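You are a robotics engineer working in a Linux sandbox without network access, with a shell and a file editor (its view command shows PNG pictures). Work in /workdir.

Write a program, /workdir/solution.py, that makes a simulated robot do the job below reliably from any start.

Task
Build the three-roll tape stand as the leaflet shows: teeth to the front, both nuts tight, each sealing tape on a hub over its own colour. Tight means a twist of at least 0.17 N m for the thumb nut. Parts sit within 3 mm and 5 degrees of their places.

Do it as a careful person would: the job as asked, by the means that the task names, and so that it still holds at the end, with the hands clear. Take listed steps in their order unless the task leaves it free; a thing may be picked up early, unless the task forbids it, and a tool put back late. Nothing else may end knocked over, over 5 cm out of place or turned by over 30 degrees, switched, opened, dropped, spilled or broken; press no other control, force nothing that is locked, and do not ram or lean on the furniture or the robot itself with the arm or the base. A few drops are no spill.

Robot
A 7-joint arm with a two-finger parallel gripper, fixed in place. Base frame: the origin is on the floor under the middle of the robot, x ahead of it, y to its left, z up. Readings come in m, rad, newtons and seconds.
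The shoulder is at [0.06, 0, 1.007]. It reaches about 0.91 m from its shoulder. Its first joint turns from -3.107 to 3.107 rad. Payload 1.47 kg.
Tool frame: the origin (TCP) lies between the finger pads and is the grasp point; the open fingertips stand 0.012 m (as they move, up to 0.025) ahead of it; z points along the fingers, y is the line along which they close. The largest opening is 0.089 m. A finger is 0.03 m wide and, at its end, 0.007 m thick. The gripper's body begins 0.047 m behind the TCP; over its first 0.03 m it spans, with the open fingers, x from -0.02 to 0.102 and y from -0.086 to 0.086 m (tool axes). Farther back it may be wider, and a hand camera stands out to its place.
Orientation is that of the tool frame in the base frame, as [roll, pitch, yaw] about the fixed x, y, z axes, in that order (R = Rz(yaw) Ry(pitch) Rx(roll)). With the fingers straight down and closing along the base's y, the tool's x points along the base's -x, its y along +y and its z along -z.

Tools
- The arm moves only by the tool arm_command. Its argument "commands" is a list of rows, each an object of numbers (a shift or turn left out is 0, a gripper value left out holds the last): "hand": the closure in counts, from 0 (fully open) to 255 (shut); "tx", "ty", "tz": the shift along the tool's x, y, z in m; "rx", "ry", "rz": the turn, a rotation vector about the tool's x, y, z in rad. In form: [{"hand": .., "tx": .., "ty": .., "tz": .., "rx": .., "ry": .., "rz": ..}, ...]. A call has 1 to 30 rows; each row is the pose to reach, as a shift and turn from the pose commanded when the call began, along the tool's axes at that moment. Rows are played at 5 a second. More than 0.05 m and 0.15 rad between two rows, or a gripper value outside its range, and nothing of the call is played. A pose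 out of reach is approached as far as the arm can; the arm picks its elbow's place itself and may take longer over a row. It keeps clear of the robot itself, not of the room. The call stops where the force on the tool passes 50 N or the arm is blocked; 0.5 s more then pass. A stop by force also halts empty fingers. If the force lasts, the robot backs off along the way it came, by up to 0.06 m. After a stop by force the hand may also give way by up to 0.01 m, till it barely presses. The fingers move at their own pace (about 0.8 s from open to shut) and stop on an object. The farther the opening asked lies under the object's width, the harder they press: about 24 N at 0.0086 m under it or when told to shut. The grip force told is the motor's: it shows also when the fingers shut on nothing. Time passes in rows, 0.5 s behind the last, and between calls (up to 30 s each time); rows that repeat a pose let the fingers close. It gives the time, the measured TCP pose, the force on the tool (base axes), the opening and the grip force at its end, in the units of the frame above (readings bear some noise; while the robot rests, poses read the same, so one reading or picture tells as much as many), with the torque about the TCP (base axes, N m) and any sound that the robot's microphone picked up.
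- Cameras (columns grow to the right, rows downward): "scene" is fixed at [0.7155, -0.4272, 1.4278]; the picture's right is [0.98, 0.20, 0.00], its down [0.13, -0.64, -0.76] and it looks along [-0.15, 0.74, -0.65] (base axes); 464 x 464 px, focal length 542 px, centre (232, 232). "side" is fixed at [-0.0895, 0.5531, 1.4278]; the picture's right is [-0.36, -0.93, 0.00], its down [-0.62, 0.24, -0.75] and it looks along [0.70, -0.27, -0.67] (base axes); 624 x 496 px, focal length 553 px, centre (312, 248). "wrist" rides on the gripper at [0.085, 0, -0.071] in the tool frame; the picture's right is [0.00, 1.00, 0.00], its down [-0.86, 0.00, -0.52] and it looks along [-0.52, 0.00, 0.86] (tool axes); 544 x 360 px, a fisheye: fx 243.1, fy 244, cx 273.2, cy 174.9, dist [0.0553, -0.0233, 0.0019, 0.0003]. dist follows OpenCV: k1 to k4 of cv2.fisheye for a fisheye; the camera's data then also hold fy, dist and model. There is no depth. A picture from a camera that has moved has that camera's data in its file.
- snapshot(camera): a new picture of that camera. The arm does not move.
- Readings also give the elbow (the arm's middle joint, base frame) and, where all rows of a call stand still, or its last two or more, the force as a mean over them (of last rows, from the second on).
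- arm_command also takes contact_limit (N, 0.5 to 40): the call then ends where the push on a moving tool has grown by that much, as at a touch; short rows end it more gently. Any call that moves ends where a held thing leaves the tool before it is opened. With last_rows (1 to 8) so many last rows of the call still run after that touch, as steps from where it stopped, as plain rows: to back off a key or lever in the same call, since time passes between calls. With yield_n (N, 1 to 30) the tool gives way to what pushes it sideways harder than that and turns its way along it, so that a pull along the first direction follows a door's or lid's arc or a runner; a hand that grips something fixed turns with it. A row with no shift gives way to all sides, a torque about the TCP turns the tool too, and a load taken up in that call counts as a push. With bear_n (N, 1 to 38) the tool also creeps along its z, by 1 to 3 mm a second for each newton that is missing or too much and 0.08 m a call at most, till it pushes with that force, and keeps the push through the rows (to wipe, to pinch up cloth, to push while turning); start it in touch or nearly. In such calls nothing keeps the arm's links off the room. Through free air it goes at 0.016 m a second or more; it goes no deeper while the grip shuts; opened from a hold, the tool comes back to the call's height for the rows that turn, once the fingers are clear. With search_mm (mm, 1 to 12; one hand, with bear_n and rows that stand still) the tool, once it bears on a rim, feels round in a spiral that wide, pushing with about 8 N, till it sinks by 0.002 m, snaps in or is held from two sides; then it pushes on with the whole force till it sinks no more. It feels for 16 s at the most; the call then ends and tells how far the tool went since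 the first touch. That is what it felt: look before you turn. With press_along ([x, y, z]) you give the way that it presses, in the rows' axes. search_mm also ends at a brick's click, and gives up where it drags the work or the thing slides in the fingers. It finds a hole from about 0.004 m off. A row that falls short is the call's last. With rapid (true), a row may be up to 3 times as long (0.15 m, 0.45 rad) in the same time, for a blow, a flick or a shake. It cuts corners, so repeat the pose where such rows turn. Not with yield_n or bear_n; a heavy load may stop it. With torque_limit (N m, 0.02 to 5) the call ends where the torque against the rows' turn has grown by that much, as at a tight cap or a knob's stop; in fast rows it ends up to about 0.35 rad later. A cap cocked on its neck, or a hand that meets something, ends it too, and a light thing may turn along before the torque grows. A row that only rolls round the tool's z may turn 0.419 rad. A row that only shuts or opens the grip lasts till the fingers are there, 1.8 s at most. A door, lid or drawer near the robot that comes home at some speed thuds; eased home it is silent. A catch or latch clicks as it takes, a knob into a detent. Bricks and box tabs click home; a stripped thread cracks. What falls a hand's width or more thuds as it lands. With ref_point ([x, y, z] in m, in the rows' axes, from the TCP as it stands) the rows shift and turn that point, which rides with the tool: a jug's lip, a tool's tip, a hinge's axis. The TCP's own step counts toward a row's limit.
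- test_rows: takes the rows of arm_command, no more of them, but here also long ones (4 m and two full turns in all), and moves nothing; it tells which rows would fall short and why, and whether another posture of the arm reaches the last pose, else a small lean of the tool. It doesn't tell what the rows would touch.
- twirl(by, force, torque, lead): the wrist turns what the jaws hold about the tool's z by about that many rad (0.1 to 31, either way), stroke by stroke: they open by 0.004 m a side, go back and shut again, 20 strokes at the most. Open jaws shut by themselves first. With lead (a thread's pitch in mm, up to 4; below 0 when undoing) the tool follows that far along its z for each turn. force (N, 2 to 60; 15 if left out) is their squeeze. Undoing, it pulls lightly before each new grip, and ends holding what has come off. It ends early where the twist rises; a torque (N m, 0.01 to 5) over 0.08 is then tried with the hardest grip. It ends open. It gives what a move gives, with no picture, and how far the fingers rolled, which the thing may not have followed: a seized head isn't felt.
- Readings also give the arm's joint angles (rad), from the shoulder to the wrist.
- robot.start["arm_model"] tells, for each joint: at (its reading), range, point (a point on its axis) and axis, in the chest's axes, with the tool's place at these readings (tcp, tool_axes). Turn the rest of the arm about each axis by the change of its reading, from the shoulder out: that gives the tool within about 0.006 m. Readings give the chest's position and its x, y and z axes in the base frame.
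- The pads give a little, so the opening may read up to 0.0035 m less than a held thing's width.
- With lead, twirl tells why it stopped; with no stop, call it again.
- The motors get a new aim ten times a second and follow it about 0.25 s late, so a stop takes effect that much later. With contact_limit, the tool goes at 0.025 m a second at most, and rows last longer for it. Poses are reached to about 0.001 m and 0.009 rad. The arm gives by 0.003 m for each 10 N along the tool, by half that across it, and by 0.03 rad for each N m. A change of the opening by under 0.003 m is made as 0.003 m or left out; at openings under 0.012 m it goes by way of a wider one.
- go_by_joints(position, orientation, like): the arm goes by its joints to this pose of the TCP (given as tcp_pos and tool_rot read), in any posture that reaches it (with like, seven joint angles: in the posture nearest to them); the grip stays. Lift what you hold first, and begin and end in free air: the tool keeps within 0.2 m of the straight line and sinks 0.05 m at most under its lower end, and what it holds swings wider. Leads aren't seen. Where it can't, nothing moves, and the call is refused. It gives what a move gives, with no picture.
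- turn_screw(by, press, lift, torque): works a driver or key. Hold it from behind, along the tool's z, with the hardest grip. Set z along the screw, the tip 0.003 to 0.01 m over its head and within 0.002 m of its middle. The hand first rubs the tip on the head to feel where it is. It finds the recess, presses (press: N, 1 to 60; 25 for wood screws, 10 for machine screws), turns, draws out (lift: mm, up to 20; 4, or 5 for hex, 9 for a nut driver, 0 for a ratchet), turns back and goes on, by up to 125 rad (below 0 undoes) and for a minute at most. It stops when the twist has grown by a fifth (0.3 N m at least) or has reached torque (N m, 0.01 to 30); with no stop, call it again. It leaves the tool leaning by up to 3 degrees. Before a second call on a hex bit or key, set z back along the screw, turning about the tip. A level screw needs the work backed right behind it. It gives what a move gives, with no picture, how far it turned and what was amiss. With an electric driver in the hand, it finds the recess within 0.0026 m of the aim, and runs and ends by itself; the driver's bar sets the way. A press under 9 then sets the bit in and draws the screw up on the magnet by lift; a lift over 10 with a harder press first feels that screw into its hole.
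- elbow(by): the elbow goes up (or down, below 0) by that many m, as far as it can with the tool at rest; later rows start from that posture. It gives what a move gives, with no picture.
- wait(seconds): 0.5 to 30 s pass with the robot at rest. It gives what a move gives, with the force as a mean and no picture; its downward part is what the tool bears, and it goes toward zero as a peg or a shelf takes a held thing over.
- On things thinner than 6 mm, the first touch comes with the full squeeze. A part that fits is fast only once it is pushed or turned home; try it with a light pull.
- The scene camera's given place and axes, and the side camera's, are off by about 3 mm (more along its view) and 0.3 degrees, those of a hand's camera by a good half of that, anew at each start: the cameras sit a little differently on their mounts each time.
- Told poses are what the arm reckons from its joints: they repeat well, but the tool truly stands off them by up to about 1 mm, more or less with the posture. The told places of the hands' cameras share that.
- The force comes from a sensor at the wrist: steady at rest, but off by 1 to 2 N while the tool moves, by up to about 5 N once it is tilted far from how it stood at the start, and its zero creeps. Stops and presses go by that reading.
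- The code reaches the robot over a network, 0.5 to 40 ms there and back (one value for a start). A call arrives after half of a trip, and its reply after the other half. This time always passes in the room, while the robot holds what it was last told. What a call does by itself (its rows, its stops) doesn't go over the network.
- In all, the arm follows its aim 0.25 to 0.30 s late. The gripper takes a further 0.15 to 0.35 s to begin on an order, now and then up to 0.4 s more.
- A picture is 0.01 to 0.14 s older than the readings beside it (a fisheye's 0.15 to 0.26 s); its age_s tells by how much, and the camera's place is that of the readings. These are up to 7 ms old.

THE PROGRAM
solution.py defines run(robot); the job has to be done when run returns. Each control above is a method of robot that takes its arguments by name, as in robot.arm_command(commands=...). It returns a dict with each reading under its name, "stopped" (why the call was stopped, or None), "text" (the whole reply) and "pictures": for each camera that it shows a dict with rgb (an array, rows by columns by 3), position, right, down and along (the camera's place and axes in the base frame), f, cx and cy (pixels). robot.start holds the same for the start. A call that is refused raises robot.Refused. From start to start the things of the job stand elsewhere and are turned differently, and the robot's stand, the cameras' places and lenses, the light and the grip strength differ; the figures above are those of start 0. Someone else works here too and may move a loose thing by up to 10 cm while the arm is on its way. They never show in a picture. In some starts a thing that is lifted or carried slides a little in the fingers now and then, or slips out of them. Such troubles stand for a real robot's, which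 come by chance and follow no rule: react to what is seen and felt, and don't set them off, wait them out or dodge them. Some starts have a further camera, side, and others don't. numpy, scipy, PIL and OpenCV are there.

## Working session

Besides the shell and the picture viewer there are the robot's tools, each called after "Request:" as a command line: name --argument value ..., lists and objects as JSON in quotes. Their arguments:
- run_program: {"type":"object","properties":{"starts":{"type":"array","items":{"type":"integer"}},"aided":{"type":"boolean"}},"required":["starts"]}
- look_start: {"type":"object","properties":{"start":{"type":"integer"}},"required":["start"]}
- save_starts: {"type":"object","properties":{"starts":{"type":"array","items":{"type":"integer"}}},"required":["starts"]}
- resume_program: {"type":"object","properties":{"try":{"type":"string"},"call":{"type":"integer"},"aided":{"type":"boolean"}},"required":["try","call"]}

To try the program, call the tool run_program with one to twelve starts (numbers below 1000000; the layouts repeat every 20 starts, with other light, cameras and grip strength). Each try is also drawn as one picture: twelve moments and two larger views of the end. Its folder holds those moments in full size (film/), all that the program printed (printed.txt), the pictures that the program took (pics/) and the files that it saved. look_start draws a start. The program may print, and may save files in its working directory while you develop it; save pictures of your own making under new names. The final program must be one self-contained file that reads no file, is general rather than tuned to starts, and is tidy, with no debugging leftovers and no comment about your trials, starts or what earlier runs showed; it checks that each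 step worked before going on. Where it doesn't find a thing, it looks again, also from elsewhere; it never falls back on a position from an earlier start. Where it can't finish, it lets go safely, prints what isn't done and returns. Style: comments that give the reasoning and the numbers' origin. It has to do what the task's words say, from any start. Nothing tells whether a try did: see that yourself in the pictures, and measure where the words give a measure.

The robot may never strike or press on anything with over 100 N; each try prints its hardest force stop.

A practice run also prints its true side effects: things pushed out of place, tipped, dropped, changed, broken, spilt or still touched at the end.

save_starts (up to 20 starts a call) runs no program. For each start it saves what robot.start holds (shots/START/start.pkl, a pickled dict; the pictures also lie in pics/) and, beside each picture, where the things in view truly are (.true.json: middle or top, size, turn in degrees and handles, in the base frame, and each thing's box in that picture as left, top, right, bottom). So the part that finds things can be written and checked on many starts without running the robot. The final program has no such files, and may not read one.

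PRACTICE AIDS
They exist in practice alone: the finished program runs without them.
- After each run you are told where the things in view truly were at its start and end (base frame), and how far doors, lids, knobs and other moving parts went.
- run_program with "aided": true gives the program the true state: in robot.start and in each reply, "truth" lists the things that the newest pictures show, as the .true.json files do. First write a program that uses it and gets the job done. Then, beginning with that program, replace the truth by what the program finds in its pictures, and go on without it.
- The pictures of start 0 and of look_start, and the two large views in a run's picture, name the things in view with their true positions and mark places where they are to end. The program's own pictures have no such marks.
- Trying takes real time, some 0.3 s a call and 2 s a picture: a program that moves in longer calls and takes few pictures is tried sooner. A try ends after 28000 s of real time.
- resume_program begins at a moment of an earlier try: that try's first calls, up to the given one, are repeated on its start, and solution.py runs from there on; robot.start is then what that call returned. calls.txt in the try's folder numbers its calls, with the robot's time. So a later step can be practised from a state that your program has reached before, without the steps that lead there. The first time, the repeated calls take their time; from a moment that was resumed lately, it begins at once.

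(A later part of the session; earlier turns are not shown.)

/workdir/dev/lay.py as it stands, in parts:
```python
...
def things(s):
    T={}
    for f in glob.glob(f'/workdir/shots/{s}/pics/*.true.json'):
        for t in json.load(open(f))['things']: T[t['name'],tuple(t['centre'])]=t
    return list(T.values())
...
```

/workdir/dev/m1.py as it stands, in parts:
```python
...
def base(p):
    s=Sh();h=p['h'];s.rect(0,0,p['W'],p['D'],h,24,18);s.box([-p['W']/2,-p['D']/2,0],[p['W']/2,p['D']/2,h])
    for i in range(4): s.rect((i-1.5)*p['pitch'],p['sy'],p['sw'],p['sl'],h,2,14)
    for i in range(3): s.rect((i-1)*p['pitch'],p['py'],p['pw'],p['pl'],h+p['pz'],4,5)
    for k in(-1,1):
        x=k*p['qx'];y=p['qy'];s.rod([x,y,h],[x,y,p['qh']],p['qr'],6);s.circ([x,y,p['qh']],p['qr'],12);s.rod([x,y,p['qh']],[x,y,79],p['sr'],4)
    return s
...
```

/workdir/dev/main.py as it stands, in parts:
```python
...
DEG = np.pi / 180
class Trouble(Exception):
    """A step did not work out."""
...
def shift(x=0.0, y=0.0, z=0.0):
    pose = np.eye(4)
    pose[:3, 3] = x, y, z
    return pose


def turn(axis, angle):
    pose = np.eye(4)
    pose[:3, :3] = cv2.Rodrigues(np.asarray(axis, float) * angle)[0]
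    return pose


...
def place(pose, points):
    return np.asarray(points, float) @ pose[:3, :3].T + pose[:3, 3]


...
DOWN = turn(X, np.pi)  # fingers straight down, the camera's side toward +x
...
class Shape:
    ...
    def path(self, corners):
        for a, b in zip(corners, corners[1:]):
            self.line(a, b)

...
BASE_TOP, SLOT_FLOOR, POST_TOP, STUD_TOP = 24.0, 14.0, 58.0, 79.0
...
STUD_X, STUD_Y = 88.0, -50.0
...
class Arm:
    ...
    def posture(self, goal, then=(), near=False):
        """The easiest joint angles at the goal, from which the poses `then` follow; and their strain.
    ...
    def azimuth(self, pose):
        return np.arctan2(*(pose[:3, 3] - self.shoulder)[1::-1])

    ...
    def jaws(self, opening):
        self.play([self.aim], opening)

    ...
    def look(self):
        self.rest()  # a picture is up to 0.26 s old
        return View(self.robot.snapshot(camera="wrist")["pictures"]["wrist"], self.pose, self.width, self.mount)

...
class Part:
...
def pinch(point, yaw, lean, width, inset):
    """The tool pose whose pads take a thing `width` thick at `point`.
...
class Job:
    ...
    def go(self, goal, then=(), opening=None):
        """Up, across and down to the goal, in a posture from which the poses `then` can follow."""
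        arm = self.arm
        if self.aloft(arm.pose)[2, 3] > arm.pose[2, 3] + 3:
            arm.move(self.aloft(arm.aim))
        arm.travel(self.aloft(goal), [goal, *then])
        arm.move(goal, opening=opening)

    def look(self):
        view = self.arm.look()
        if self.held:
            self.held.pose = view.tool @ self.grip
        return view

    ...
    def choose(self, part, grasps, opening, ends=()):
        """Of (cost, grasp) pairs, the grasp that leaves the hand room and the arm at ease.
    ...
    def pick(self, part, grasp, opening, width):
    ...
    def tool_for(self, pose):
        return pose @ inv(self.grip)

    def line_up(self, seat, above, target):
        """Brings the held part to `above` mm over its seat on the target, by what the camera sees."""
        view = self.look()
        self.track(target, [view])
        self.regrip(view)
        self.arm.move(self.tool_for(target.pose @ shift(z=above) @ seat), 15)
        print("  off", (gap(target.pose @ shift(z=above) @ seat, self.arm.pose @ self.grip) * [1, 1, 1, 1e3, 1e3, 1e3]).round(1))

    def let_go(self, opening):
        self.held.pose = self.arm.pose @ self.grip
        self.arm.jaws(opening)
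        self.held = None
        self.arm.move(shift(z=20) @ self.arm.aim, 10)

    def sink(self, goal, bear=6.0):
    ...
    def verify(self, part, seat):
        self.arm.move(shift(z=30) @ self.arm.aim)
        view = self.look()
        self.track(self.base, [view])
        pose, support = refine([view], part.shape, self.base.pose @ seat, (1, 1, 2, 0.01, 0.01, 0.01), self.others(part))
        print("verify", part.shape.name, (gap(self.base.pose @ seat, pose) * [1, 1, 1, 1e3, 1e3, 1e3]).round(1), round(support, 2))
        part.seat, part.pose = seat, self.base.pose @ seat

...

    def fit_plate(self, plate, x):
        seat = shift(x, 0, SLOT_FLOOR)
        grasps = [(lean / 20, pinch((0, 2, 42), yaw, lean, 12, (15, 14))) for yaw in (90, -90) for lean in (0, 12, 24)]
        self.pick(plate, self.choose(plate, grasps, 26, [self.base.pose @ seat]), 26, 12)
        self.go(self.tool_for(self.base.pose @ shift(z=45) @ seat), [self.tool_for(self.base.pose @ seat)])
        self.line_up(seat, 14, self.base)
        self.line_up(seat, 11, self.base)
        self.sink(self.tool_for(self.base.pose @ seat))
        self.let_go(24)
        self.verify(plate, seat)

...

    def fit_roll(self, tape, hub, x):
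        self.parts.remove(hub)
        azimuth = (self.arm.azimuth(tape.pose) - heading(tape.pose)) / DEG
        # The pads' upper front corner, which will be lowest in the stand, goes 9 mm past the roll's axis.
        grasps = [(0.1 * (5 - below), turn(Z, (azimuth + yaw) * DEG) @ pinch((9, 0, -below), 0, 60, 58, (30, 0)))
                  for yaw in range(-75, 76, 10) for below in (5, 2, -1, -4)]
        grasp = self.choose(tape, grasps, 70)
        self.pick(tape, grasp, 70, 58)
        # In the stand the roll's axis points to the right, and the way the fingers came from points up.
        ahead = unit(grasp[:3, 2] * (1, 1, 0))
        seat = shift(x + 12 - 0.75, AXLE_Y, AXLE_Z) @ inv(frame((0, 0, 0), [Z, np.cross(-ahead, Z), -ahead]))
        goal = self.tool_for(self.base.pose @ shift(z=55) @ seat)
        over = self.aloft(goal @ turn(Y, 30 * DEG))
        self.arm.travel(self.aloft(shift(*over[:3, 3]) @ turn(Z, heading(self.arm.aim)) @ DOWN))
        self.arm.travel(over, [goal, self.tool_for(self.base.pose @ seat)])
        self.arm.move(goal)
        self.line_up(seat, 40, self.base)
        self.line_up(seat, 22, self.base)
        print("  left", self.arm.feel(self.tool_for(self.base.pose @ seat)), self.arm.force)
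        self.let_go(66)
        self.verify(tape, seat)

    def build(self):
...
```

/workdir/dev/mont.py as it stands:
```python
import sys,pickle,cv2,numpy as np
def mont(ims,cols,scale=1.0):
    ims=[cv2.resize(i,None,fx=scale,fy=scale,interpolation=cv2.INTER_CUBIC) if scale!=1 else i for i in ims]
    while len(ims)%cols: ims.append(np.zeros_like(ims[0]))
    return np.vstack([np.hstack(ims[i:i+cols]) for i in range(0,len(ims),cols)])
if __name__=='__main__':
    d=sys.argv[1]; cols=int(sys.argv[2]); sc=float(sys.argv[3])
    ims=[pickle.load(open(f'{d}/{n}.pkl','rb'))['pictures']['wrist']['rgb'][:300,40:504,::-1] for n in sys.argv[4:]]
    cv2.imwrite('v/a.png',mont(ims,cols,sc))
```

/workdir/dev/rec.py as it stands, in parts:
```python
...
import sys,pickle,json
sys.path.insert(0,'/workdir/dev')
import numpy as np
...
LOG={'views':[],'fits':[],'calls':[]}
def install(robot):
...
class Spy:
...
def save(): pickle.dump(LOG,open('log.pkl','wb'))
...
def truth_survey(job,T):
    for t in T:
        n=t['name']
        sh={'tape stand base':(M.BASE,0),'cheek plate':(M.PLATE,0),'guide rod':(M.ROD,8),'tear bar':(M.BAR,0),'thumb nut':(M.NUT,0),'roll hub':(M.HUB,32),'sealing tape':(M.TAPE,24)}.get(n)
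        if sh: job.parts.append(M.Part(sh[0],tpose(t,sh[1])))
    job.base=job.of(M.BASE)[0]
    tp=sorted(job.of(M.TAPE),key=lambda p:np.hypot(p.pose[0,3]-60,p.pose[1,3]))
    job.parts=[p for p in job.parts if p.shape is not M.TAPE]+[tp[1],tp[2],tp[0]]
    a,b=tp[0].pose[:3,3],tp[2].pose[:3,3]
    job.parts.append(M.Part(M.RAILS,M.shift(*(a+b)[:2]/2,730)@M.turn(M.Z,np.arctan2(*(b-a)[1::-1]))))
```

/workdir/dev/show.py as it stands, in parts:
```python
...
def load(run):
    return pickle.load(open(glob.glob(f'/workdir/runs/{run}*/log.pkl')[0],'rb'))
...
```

```bash
cd /workdir; for s in 8 13; do echo == $s; grep -v "^track\|^  off\|^pick left\|^closed\|^  File\|^    " runs/015_start$s/log.txt | cut -c1-150 | awk '{printf "%s | ", $0} /^verify|^NEWKEY/{print ""}' | sed 's/  */ /g' | cut -c1-900; done
```

```text
== 8
NEWKEY 8 snapshot taken | 
NEWKEY 14 snapshot taken | 
NEWKEY 20 snapshot taken | 
mount [-0.8 0.2 -0.1 2. 2.8 1. ] 0.77 | draw (45, 45, 0, 0, 0, -0.7853981633974483) 784.8429456815659 679.5426135321829 33.15762743898381 | choose base 0.0 17.9 0.0 | NEWKEY 24 snapshot taken | 
 left 0.6839911816764981 | NEWKEY 34 snapshot taken | 
choose cheek plate 1.83 2.1 0.0 | NEWKEY 40 snapshot taken | 
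NEWKEY 43 snapshot taken | 
NEWKEY 49 snapshot taken | 
held cheek plate [ 0.9 -0.2 0.1 -4.3 -0.3 -0.7] 0.59 12.0 | NEWKEY 54 snapshot taken | 
held cheek plate [-1. -0.8 -0.3 -2.4 2.8 -0.1] 0.68 12.0 | NEWKEY 57 snapshot taken | 
held cheek plate [ 0. -0.2 -0.3 -3.9 2.3 -4.1] 0.65 12.0 | left 0.3 [-0.3 0. 0.4] [ 0.02 -0.06 0.01] | NEWKEY 64 snapshot taken | 
verify cheek plate [-0.2 -0.3 0. 1.7 -2.7 -2.2] 0.81 | 
choose cheek plate 2.09 2.1 0.0 | NEWKEY 70 snapshot taken | 
NEWKEY 73 snapshot taken | 
NEWKEY 79 snapshot taken | 
held cheek plate [ 0.3 -0.1 -0.1 0.5 -1.7 -2.6] 0.65 12.0 | NEWKEY 84 snapshot taken | 
held cheek plate [-0.2 -0.9 -0.6 -4.1 -0.5 -2.2] 0.72 12.0 | NEWKEY 87 snapshot taken | 
held cheek plate [ 0.1 -0.3 0.4 -3. -1. -3.2] 0.67 12.0 | left 9.0 [ 0.3 -0.1 -0.5] [-0.01 0.04 0. ] | search stopped in row 3: it sank and bears again, or is held from two sides; the commanded pose is now the measured one [0.0001, -0.0003, 0.0] | left -0.0 [-0.5 0. 0.4] [-0. 0.2 0. 3.1 1.6 -1.2] | NEWKEY 95 snapshot taken | 
verify cheek plate [ 0.1 -0.4 0.4 5.7 -1.8 4.6] 0.81 | 
choose cheek plate 0.39 2.2 0.0 | NEWKEY 100 snapshot taken | 
NEWKEY 103 snapshot taken | 
NEWKEY 109 snapshot taken | 
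held cheek plate [ 0.1 0.4 0.2 0.8 1. -0.3] 0.64 12.0 | NEWKEY 113 snapshot taken | 
held cheek plate [ 0.7 -0.4 -0.7 -1.4 -0.7 -2.4] 0.4 12.0 | NEWKEY 116 snapshot taken | 
held cheek plate [-0. 0.1 0.1 -2.1 -0.2 -2. ] 0.39 12.0 | left 6.2 [ 0.4 -0.7 0.1] [-0.06 -0.02 -0.01] | search None [-0.0006, -0.0018, -0.0004] | left 5.6 [0.9 2.2 6.2] [ -1.6 0.6 -5.6 13.9 -7.6 -32.6] | NEWKEY 124 snapshot taken | 
verify cheek plate [ 0.2 0.2 0.6 -0.4 -3.6 5. ] 0.81 | 
choose cheek plate 1.98 35.2 0.0 | NEWKEY 129 snapshot taken | 
NEWKEY 132 snapshot taken | 
NEWKEY 138 snapshot taken | 
held cheek plate [ 0.8 -0.3 0.4 -2.4 4.4 -1.1] 0.71 12.0 | NEWKEY 143 snapshot taken | 
held cheek plate [-1.2 -0.3 0.5 1.5 1.5 2.6] 0.68 12.0 | NEWKEY 146 snapshot taken | 
held cheek plate [ 0. -0.1 0.1 -0.8 0.5 -0.7] 0.68 12.0 | left 0.8 [ 0.1 0. -0.1] [-0.02 -0.04 0.02] | NEWKEY 153 snapshot taken | 
verify cheek plate [ 0.7 0.4 1.3 5.2 -5.2 -2.1] 0.68 | 
choose guide rod 0.3 12.7 45.0 | NEWKEY 159 snapshot taken | 
NEWKEY 162 snapshot taken | 
NEWKEY 168 snapshot taken | 
held guide rod [-0.4 0.2 -0.2 -3.6 -1. -6.5] 0.4 8.0 | Traceback (most recent call last): | main.Trouble: the arm was stopped on its way: the held thing left the tool; the commanded pose is now the measured one | 
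== 13
NEWKEY 6 snapshot taken | 
NEWKEY 12 snapshot taken | 
NEWKEY 18 snapshot taken | 
mount [ 0.4 -0.7 0.7 2. 1. -1.1] 0.85 | choose cheek plate 0.4 2.1 0.0 | NEWKEY 24 snapshot taken | 
NEWKEY 27 snapshot taken | 
NEWKEY 33 snapshot taken | 
held cheek plate [ 0.4 -0.6 0.4 -4.6 1.1 0.7] 0.68 12.0 | NEWKEY 38 snapshot taken | 
held cheek plate [0.5 0.9 0. 4.5 2.1 1.9] 0.69 12.0 | NEWKEY 41 snapshot taken | 
held cheek plate [ 0.1 -0.1 0.3 3.1 -1. -0.6] 0.72 12.0 | left 0.9 [ 0. -0.3 0.3] [0.06 0.03 0.01] | NEWKEY 48 snapshot taken | 
verify cheek plate [ 0.2 0. 0.8 0.2 -6.1 -5.7] 0.79 | 
choose cheek plate 2.22 1.1 0.0 | NEWKEY 54 snapshot taken | 
NEWKEY 57 snapshot taken | 
NEWKEY 63 snapshot taken | 
held cheek plate [-0.2 -0.2 0.3 -3.2 -3.5 0.4] 0.67 12.0 | NEWKEY 67 snapshot taken | 
held cheek plate [ 0.5 0.2 0.6 3.9 -2.6 -0.4] 0.64 12.0 | NEWKEY 70 snapshot taken | 
held cheek plate [-0.1 -0.1 -0.1 0.4 -1.1 0.6] 0.74 12.0 | left 0.3 [0. 0. 0.2] [ 0.02 -0.04 0. ] | NEWKEY 77 snapshot taken | 
verify cheek plate [-0. 0.4 0.4 -2.4 -0.5 5.3] 0.77 | 
choose cheek plate 0.4 2.1 0.0 | NEWKEY 82 snapshot taken | 
NEWKEY 85 snapshot taken | 
NEWKEY 91 snapshot taken | 
held cheek plate [ 0.1 0.9 -0.1 2.5 1.9 1.2] 0.65 12.0 | NEWKEY 95 snapshot taken | 
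held cheek plate [0.6 0.4 0.9 2. 3.1 0.8] 0.63 12.0 | NEWKEY 98 snapshot taken | 
held cheek plate [-0.1 -0.2 -0.2 -1.1 1.9 0.7] 0.7 12.0 | left -0.1 [-0.5 0.5 0.5] [0.13 0.08 0.01] | NEWKEY 105 snapshot taken | 
verify cheek plate [ 0.1 -0.3 -0.1 3. -1.6 -1.2] 0.74 | 
choose cheek plate 0.0 33.8 0.0 | NEWKEY 110 snapshot taken | 
NEWKEY 113 snapshot taken | 
NEWKEY 119 snapshot taken | 
held cheek plate [ 0.2 -0.4 0.2 -1.6 -1.8 -3.1] 0.62 12.0 | NEWKEY 123 snapshot taken | 
held cheek plate [ 0.6 -0.3 0.2 2.6 -1.2 0.8] 0.73 12.0 | NEWKEY 126 snapshot taken | 
held cheek plate [0. 0.6 0.3 0.3 2.9 0.3] 0.77 12.0 | left 0.1 [-0.4 -1. 1.7] [ 0.07 0.11 -0.01] | NEWKEY 133 snapshot taken | 
verify cheek plate [ 0.7 0. 0.2 0.1 -4.4 1.2] 0.76 | 
choose guide rod 0.47 12.6 45.0 | NEWKEY 139 snapshot taken | 
NEWKEY 142 snapshot taken | 
NEWKEY 148 snapshot taken | 
held guide rod [ 0.4 0.8 -0.2 -0.6 1.6 2.1] 0.67 8.0 | NEWKEY 154 snapshot taken | 
held guide rod [ 0.7 -0.2 0. 0.4 -0.3 -0.9] 0.72 8.0 | NEWKEY 157 snapshot taken | 
held guide rod [ 0.3 -0.3 -0.2 -0.1 1.1 -0.2] 0.67 8.0 | left 0.9482849223819148 [ 0.1 -0.5 -0.4] | NEWKEY 164 snapshot taken | 
verify guide rod [-0. 0. -0.2 0. 0.7 -4.4] 0.57 | 
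choose tear bar 0.0 17.9 0.0 | NEWKEY 170 snapshot taken | 
NEWKEY 173 snapshot taken | 
NEWKEY 179 snapshot taken | 
held tear bar [-0.1 0.1 -0.1 0.7 4.1 -1.4] 0.77 20.0 | NEWKEY 184 snapshot taken | 
held tear bar [ 0.1 0.2 0.3 0.5 1. -0.6] 0.68 20.0 | NEWKEY 187 snapshot taken | 
held tear bar [ 0.1 -0. 0.2 0.2 -0.9 -0.2] 0.7 20.0 | left 1.9 [ 0.2 -0.4 0.1] [0. 0.04 0. ] | NEWKEY 194 snapshot taken | 
verify tear bar [ 0.7 0.2 0.5 5.3 -7.9 -0.3] 0.64 | 
choose thumb nut 0.04 9.3 0.0 | NEWKEY 199 snapshot taken | 
NEWKEY 202 snapshot taken | 
NEWKEY 208 snapshot taken | 
held thumb nut [ 0.6 -0.3 -0.1 2. 0.2 0. ] 0.48 23.2 | NEWKEY 212 snapshot taken | 
held thumb nut [-0.8 0.2 -0.7 3.1 1.3 -0. ] 0.5 23.2 | NEWKEY 215 snapshot taken | 
held thumb nut [-0.1 -0.3 0.1 -1.2 -0.9 -0. ] 0.49 23.2 | left 6.4 [-0.1 -0.4 0.1] [0.04 0.04 0.03] | search stopped in row 3: it sank and bears again, or is held from two sides; the commanded pose is now the measured one [-0.0012, -0.0009, -0.0073] | left -1.4 [-0.1 0.1 0.2] [-1.2 -0. 1.4 -2.4 -0.4 -4.8] | twirl None 18.85 [-0.9 0.4 -1.6 -0. 0. -3.1] 34.5 | twirl None 15.708 [-1.4 -0.1 1.2 -0. -0. -3.1] 34.5 | twirl the twist at the wrist rose to the torque asked for 3.002 [-1.8 0.3 1.2 0. 0. 2.8] 34.5 | twist [0.21 0.07] 22.0 [-0.1 -0.6 0.3] | twist [0.19 0.05] 22.5 [ 0.2 -0.2 -0.1] | twist [0.31 0.19] 22.5 [-0.7 0. 0.6] | twist [0.28 0.12] 22.5 [ 0. -0.1 0. ] | twist [0.36 0.24] 22.5 [0.1 0.2 0. ] | NEWKEY 240 snapshot taken | 
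verify thumb nut [-0. 0.1 -0.7 0.9 -1.3 -0. ] 0.78 | 
choose thumb nut 0.16 6.9 0.0 | NEWKEY 244 snapshot taken | 
NEWKEY 247 snapshot taken | 
NEWKEY 253 snapshot taken | 
held thumb nut [ 0.4 -0.5 -0.1 -0.3 -0.3 0. ] 0.09 0.0 | NEWKEY 258 snapshot taken | 
held thumb nut [ 0. 0.2 -0.1 0.2 -0.4 -0. ] 0.2 0.0 | NEWKEY 261 snapshot taken | 
held thumb nut [ 0.7 -1. 0. -0.6 -0.6 0. ] 0.11 0.0 | left -1.3 [0.2 0.1 0.4] [0. 0. 0.03] | twirl the jaws are shut, and hold nothing 0.0 [-0.2 0.3 -3.7 -0. -0. 0. ] 0.0 | twist [0. 0.] 0.0 [ 0.1 -0.2 0.1] | twist [ 0. -0.01] 0.0 [-0.1 -0.2 0.1] | twist [ 0. -0.01] 0.0 [ 0.1 -0.1 0. ] | twist [-0.02 -0.01] 0.0 [ 0. -0.2 0.1] | twist [ 0. -0.01] 0.0 [ 0. -0.2 0. ] | twist [-0.01 -0.01] 0.0 [0. 0. 0.3] | twist [-0.01 -0.01] 0.0 [ 0.2 -0.2 0.3] | twist [-0.01 -0.01] 0.0 [-0.1 0.1 0.1] | twist [-0.02 -0.01] 0.0 [-0.2 -0.2 0.3] | twist [-0.01 -0.01] 0.0 [-0.1 0. 0.1] | NEWKEY 293 snapshot taken | 
verify thumb nut [ 0.3 0.2 -1.1 0.2 0.3 -0. ] 0.24 | 
choose roll hub 0.06 17.3 30.0 | NEWKEY 297 snapshot taken | 
NEWKEY 300 snapshot taken | 
NEWKEY 306 snapshot taken | 
held roll hub [ 0.1 -0.2 -0. -0.4 -0.3 -0.2] 0.78 30.700000000000003 | NEWKEY 310 snapshot taken | 
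NEWKEY 312 snapshot taken | 
held roll hub [-0.2 -0.2 0.2 2.3 6.2 0. ] 0.71 30.700000000000003 | NEWKEY 315 snapshot taken | 
held roll hub [-0.1 0.3 0. 1.8 4.3 0.2] 0.69 30.700000000000003 | left 6.994597237443601 [-0.3 -0.4 0.6] | NEWKEY 322 snapshot taken | 
choose sealing tape 1.3 2.9 60.0 | NEWKEY 329 snapshot taken | 
NEWKEY 332 snapshot taken | 
Traceback (most recent call last): | main.Trouble: the arm was stopped: stopped in row 4: the held thing left the tool; the commanded pose is now the measured one | 
```

```bash
cd /workdir && grep "twist\|twirl\|left\|verify\|choose" runs/015_start3/log.txt | grep -v "pick left" | sed 's/  */ /g' | cut -c1-110 | tail -52
```

```text
verify cheek plate [ 0.5 0.1 0.3 -0.2 -3.3 -0.4] 0.79
choose cheek plate 0.0 32.6 0.0
 left 10.6 [-0.3 0.1 0.2] [-0.04 0. -0.01]
 left 0.5 [-0.3 -0.6 0.2] [ 0.5 0.3 -0.5 0.4 1. -0.3]
verify cheek plate [ 0.6 0.6 0.4 -0.5 -3.7 0.3] 0.78
choose guide rod 2.58 11.6 45.0
 left 0.5250752333893198 [ 0.4 -0.9 -1.5]
verify guide rod [-0.7 -0.1 -1.6 0. 3. 0.6] 0.56
choose tear bar 3.18 16.3 0.0
 left 20.5 [-1. -0.4 -0.6] [ 0.03 -0.06 -0.02]
 left -0.7 [-1.5 0. 5.7] [-2.1 -0. 0.7 0.8 23.2 9.8]
verify tear bar [-0.5 0.1 0.2 5.8 -6.1 -5.9] 0.71
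choose thumb nut 1.88 8.0 0.0
 left -0.3 [-0.4 -0.1 0.1] [ 0.01 -0.11 0.02]
 twirl None 18.5 [-1.1 0.1 -2.1 -0. -0. 2.8] 34.6
 twirl None 15.708 [-1.6 -0.3 -0.2 0. -0. 2.8] 34.6
 twirl the twist at the wrist rose to the torque asked for 3.857 [-2.1 -0.2 0. 0. 0. -0.4] 34.6
 twist [0.28 0.1 ] 22.3 [-1. 0.1 -0.3]
 twist [0.23 0.11] 22.3 [-1. -0.1 -0.2]
 twist [0.33 0.24] 22.700000000000003 [ 0.1 0.9 -0.5]
verify thumb nut [-0. 0.5 -0.4 -0.3 -1. 0. ] 0.74
choose thumb nut 1.72 8.6 0.0
 left -1.1 [-0.7 0.1 -0.4] [-0.03 -0.14 0.03]
 twirl None 19.199 [-1.4 0.8 -1.1 -0. 0. -2.8] 34.6
 twirl None 15.708 [-1.6 1. 1.4 0. 0. -2.8] 34.6
 twirl the twist at the wrist rose to the torque asked for 2.566 [-0.7 1.1 2.1 0. -0. 2.7] 34.6
 twist [0.23 0.08] 22.3 [ 0.2 -0.7 -0.2]
 twist [0.26 0.12] 22.3 [-0.7 0.7 -0.2]
 twist [0.24 0.2 ] 22.3 [-0.5 0.6 -0.2]
 twist [0.33 0.07] 22.3 [-0.8 -0.1 -0.2]
 twist [0.31 0.2 ] 22.700000000000003 [-0.6 0.1 -0.4]
 twist [0.32 0.19] 23.0 [-0.5 0.3 -0.4]
 twist [0.18 0.1 ] 23.8 [-0.7 -0.2 -0.3]
 twist [0.2 0.1] 24.1 [ 1.5 -1.2 -0.3]
 twist [0.15 0.03] 24.1 [-1.5 1. 0. ]
 twist [0.14 0.14] 24.1 [ 0.3 -0.4 -0.3]
verify thumb nut [-0.8 0.1 -0.6 0.1 -1.8 0. ] 0.78
choose roll hub 0.06 11.6 30.0
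 left 7.034115420334274 [-0.2 0.9 -0.1]
choose sealing tape 1.58 2.0 60.0
 left 13.706936705645713 [-1. 0.9 0.4]
verify sealing tape [-0.6 0.2 0.3 6.5 -0.7 0. ] 0.56
choose roll hub 0.04 18.1 30.0
 left 6.4223272100658555 [-0.5 1.5 0. ]
choose sealing tape 0.49 7.0 60.0
 left 1.1793297739608728 [-2.1 0.6 1.6]
verify sealing tape [-0.6 0.6 0.6 3.2 2.5 0. ] 0.57
choose roll hub 0.16 11.6 30.0
 left 8.278496592052043 [-0.4 1.1 0.1]
choose sealing tape 0.76 3.5 60.0
 left 1.6848677447290088 [-1. 0.1 -0.5]
verify sealing tape [0.1 0.5 0.3 4.8 4.7 0. ] 0.54
```

```bash
cd /workdir && sed -i "s/KNOWN={/KNOWN={'taken',/" dev/rec.py && cat > dev/calls.py <<'E'
from show import *
L=load(sys.argv[1]);a,b=int(sys.argv[2]),int(sys.argv[3])
for i,(n,k,d,nv) in enumerate(L['calls'],1):
    if a<=i<=b:
        if n=='snapshot':
            print(i,'snap view',nv,[(t['centre'],t['yaw'],t['tilt']) for t in d.get('truth',[]) if len(sys.argv)>4 and sys.argv[4] in t['name']]);continue
        if 'refused' in d: print(i,n,d,k);continue
        r=k.get('commands',[{}]);
        print(i,n[:6],len(r),'h',r[-1].get('hand'),{x:y for x,y in k.items() if x not in('commands','position','orientation','like','seconds')},d['t'],np.array(d['tcp_pos'])*1000,'w%.1f g%.0f'%(d['width']*1000,d['grasp_force']),d['ft_force'],np.round(d['joint angles'],1).tolist() if n[0]=='g' else '',(d['stopped'] or '')[:50],{x:y for x,y in d.items() if 'sound' in x or 'heard' in x})
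E
cd dev; python3 calls.py 015_start8 162 171 rod; python3 calls.py 015_start13 244 256 nut;  python3 calls.py 015_start13 332 337 tape; python3 show.py 015_start13 3 1.2 44 45 46 47 56 57
```

```text
162 snap view 30 [([0.395, 0.353, 0.75], -50.0, 9)]
163 arm_co 11 h None {'contact_limit': 6} 215.7 [400.  348.  771.8] w23.5 g0 [0.1, 0.2, 0.7]   {}
164 arm_co 1 h 255 {} 217.0 [399.9 348.  771.9] w8.0 g22 [0.1, -0.1, 0.7]   {}
165 arm_co 5 h None {} 218.6 [399.8 347.9 786.7] w8.0 g22 [-0.1, -0.1, -0.3]   {}
166 arm_co 5 h None {} 220.1 [399.8 347.1 873.7] w8.0 g21 [0.0, 0.1, 0.2]   {}
167 wait 1 h None {} 221.2 [399.6 347.2 873.5] w8.0 g22 [0.0, 0.2, -0.2]   {}
168 snap view 31 [([0.395, 0.353, 0.852], -50.0, 6)]
169 go_by_ 1 h None {} 224.4 [526.2 303.1 873.4] w8.0 g21 [0.0, 0.0, -0.8] [0.4, 0.6, 0.1, 1.4, 0.1, 1.4, -0.1]  {}
170 go_by_ 1 h None {} 226.4 [572.5 271.9 855.6] w0.0 g18 [0.1, 0.8, -0.1] [0.3, 0.4, 0.2, 1.9, -0.0, 0.7, 0.6] the held thing left the tool; the commanded pose i {}
244 snap view 45 [([0.513, 0.25, 0.803], -114.0, 0), ([0.436, 0.247, 0.737], 105.0, 0)]
245 arm_co 3 h None {} 424.2 [435.6 247.6 794.2] w39.5 g0 [0.2, 0.1, 0.0]   {}
246 wait 1 h None {} 425.2 [435.6 247.5 794.2] w39.5 g0 [0.0, 0.1, -0.1]   {}
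247 snap view 46 [([0.513, 0.25, 0.803], -114.0, 0), ([0.341, 0.237, 0.737], 130.0, 0)]
248 arm_co 12 h None {'contact_limit': 6} 428.1 [435.8 247.9 763.5] w39.5 g0 [0.0, 0.0, 0.1]   {}
249 arm_co 1 h 255 {} 429.7 [435.8 247.9 763.5] w0.0 g23 [0.1, 0.0, 0.1]   {}
250 arm_co 5 h None {} 431.2 [435.9 247.7 778.9] w0.0 g23 [0.2, 0.1, -0.1]   {}
251 arm_co 6 h None {} 432.9 [435.9 247.5 879.2] w0.0 g23 [0.1, -0.2, -0.2]   {}
252 wait 1 h None {} 433.9 [435.7 247.5 878.9] w0.0 g23 [0.2, -0.1, -0.3]   {}
253 snap view 47 [([0.513, 0.25, 0.803], -114.0, 0), ([0.341, 0.237, 0.737], 130.0, 0)]
254 go_by_ 1 h None {} 435.7 [539.2 310.  878.5] w0.0 g23 [-0.1, 0.2, 0.0] [0.6, 0.4, 0.0, 1.7, -0.0, 1.0, -1.0]  {}
255 go_by_ 1 h None {} 437.3 [641.4 372.9 879. ] w0.0 g23 [-0.1, -0.1, 0.0] [0.6, 0.9, 0.0, 0.9, -0.0, 1.3, -0.2]  {}
256 arm_co 2 h None {} 438.2 [641.  372.4 874.3] w0.0 g22 [0.0, 0.1, 0.2]   {}
332 snap view 59 [([0.542, 0.347, 0.769], 43.0, 0), ([0.686, 0.097, 0.767], -48.0, 0), ([0.752, 0.157, 0.767], -48.0, 0), ([0.619, 0.036, 0.767], -48.0, 0)]
333 arm_co 11 h None {'contact_limit': 6} 521.0 [671.4  90.6 779.2] w69.3 g0 [-0.2, -0.6, 0.1]   {}
334 arm_co 1 h 255 {} 522.9 [671.2  91.3 779.3] w56.8 g28 [-0.2, -0.3, 0.1]   {}
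335 arm_co 4 h None {} 524.2 [671.1  91.3 794.3] w56.8 g27 [-0.3, -0.5, -0.7]   {}
336 arm_co 5 h None {} 525.6 [671.6  90.9 864.5] w2.5 g0 [-0.3, -0.3, 0.2]  stopped in row 4: the held thing left the tool; th {}
```

View /workdir/v/a.png

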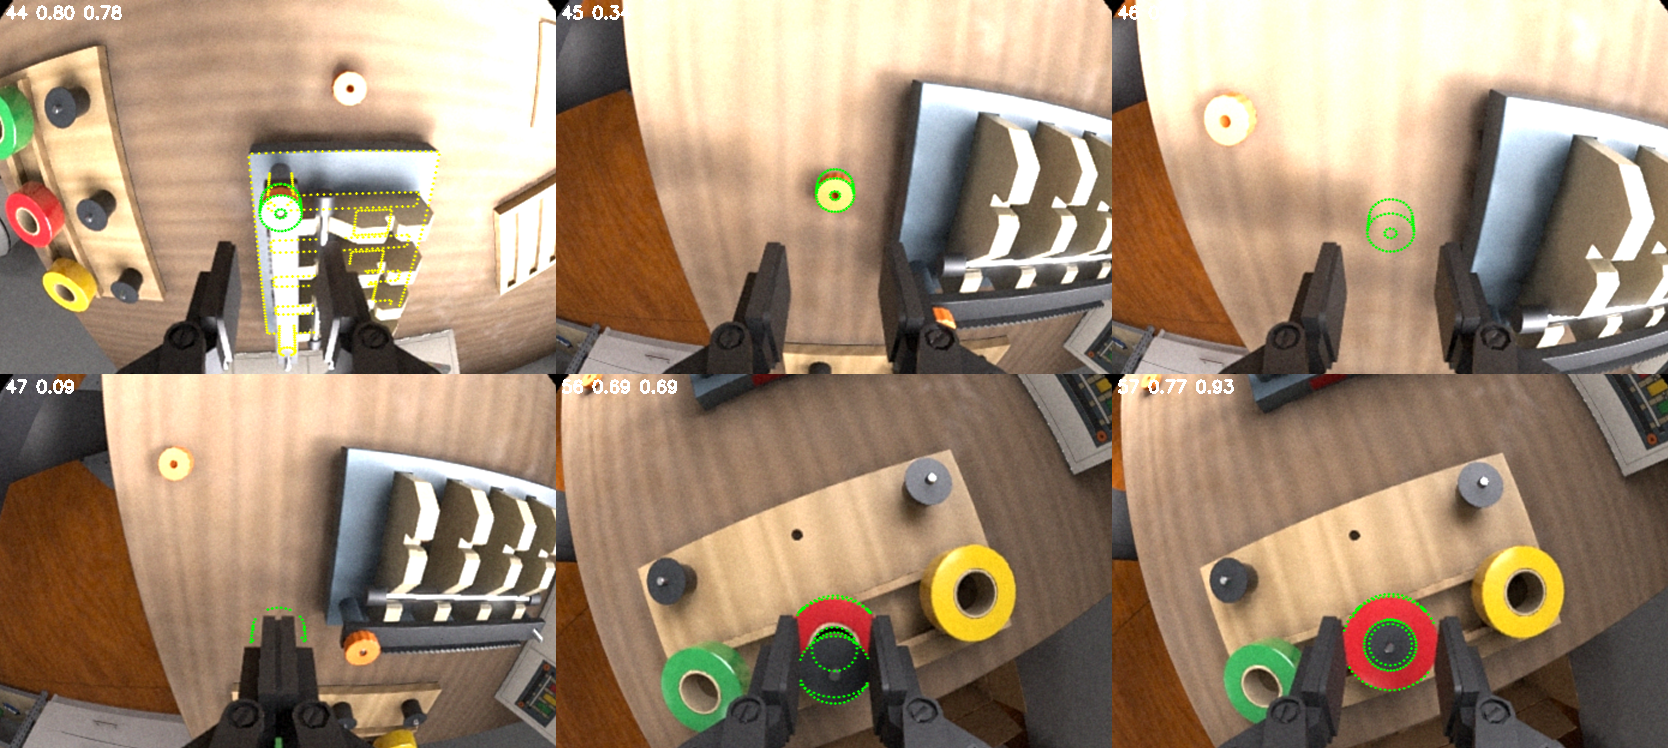

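```bash
cd /workdir && cat > solution.py <<'E'
import sys
sys.path.insert(0,'/workdir/dev')
import rec,main
from main import *
np.set_printoptions(precision=1,suppress=True,linewidth=200)
NAMES={'base':'tape stand base'}
def run(robot):
    rec.install(robot)
    import io,contextlib,traceback
    out=open('log.txt','w',buffering=1)
    def note(*a): print('NOTE',*a); print(*a,file=sys.__stdout__)
    def last_truth(): return [c[2] for c in rec.LOG['calls'] if c[0]=='snapshot'][-1]['truth']
    def centre(p): c=p.shape.corners;return place(p.pose,(c.min(0)+c.max(0))/2)
    def nearest(p):
        L=[t for t in last_truth() if t['name']==NAMES.get(p.shape.name,p.shape.name)]
        return min(L,key=lambda t:np.linalg.norm(np.array(t['centre'])*1000-centre(p))) if L else None
    tr=Job.track
    def track(s,p,views,spread=2.0):
        t=nearest(p)
        if t and np.linalg.norm((np.array(t['centre'])*1000-centre(p))[:2])>8:
            note('moved',p.shape.name,centre(p),t['centre'],t['yaw'],'tool',s.arm.pose[:3,3]);raise Trouble('moved')
        return tr(s,p,views,spread)
    Job.track=track
    rg=Job.regrip
    def regrip(s,v):
        p=s.held;t=nearest(p);d=(np.array(t['centre'])*1000-centre(p))@s.arm.pose[:3,:3]
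        if np.linalg.norm(d)>3: note('slid',p.shape.name,d,t['tilt'],'w',s.arm.width,'view',len(rec.LOG['views'])-1)
        if s.arm.width<3: raise Trouble('empty')
        rg(s,v)
    Job.regrip=regrip
    def guard(name):
        f=getattr(Job,name)
        def g(s,p,*a):
            try: f(s,p,*a)
            except (Trouble,robot.Refused) as e:
                at=s.arm.pose.copy();n=len(rec.LOG['views']);print('EXC',name,e)
                if 'moved' in str(e): s.held=None;s.arm.jaws(60);return
                was=centre(Part(p.shape,at@s.grip)) if s.held else None
                s.held=None;s.arm.jaws(89);az=s.arm.azimuth(at)
                c=shift(*at[:2,3],s.desk)
                for yaw,lean in ((0,31),(70,20),(-70,20)):
                    try: s.go(c@turn(Z,az+yaw*DEG)@DOWN@turn(Y,lean*DEG)@shift(20,0,-170));s.look()
                    except Exception as e2: print(e2)
                seen=robot.snapshot(camera='scene')['truth']+last_truth()
                rec.LOG.setdefault('drops',[]).append(dict(name=p.shape.name,views=list(range(n,len(rec.LOG['views']))),truth=seen,at=at,parts=[(q.shape.name,q.pose) for q in s.parts if q is not p]))
                odd={(t['name'],tuple(t['centre']),t['yaw'],t['tilt']) for t in seen if (t['name']==p.shape.name or name=='fit_roll' and 'hub' in t['name']) and np.linalg.norm(np.array(t['centre'][:2])*1000-at[:2,3])<250 and not any(t['centre']==u['centre'] for u in T)}
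                note('DROP',name,str(e)[-95:-45] or e,'from',was,'base',s.base.pose[:2,3],sorted(odd))
                if name=='fit_hub': s.skip=a[0]
        setattr(Job,name,lambda s,p,*a: None if getattr(s,'skip',None) is p else g(s,p,*a))
    def fit_nut(self,nut,x):
        seat = shift(x, STUD_Y, POST_TOP + 13)
        grasps = [(0, pinch((0, 0, 14), yaw, 0, 24, (15, 5.5))) for yaw in range(0, 360, 30)]
        self.pick(nut, self.choose(nut, grasps, 40), 40, 24)
        seat = min((seat @ turn(Z, yaw * DEG) for yaw in range(0, 360, 30)),key=lambda s: abs(self.arm.posture(self.tool_for(self.base.pose @ s))[0][6]))
        self.go(self.tool_for(self.base.pose @ shift(z=40) @ seat), [self.tool_for(self.base.pose @ seat)])
        self.line_up(seat, 12, self.base);self.line_up(seat, 10, self.base)
        self.sink(self.tool_for(self.base.pose @ seat), 4);self.let_go(34);self.verify(nut,seat)
    Job.fit_nut=fit_nut
    for n in ('fit_plate','fit_rod','fit_bar','fit_nut','fit_hub','fit_roll'): guard(n)
    try:
        with contextlib.redirect_stdout(out):
            from lay import things
            T=things([s for s in range(20) if any(t['centre']==u['centre'] for t in things(s) for u in robot.start['truth'])][0])
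            Job.survey=lambda s:rec.truth_survey(s,T)
            Job(rec.Spy(robot)).build()
    except Exception as e:
        traceback.print_exc(file=out);print('FAILED',repr(e))
    finally: rec.save()
E
```

```text
(no output)
```

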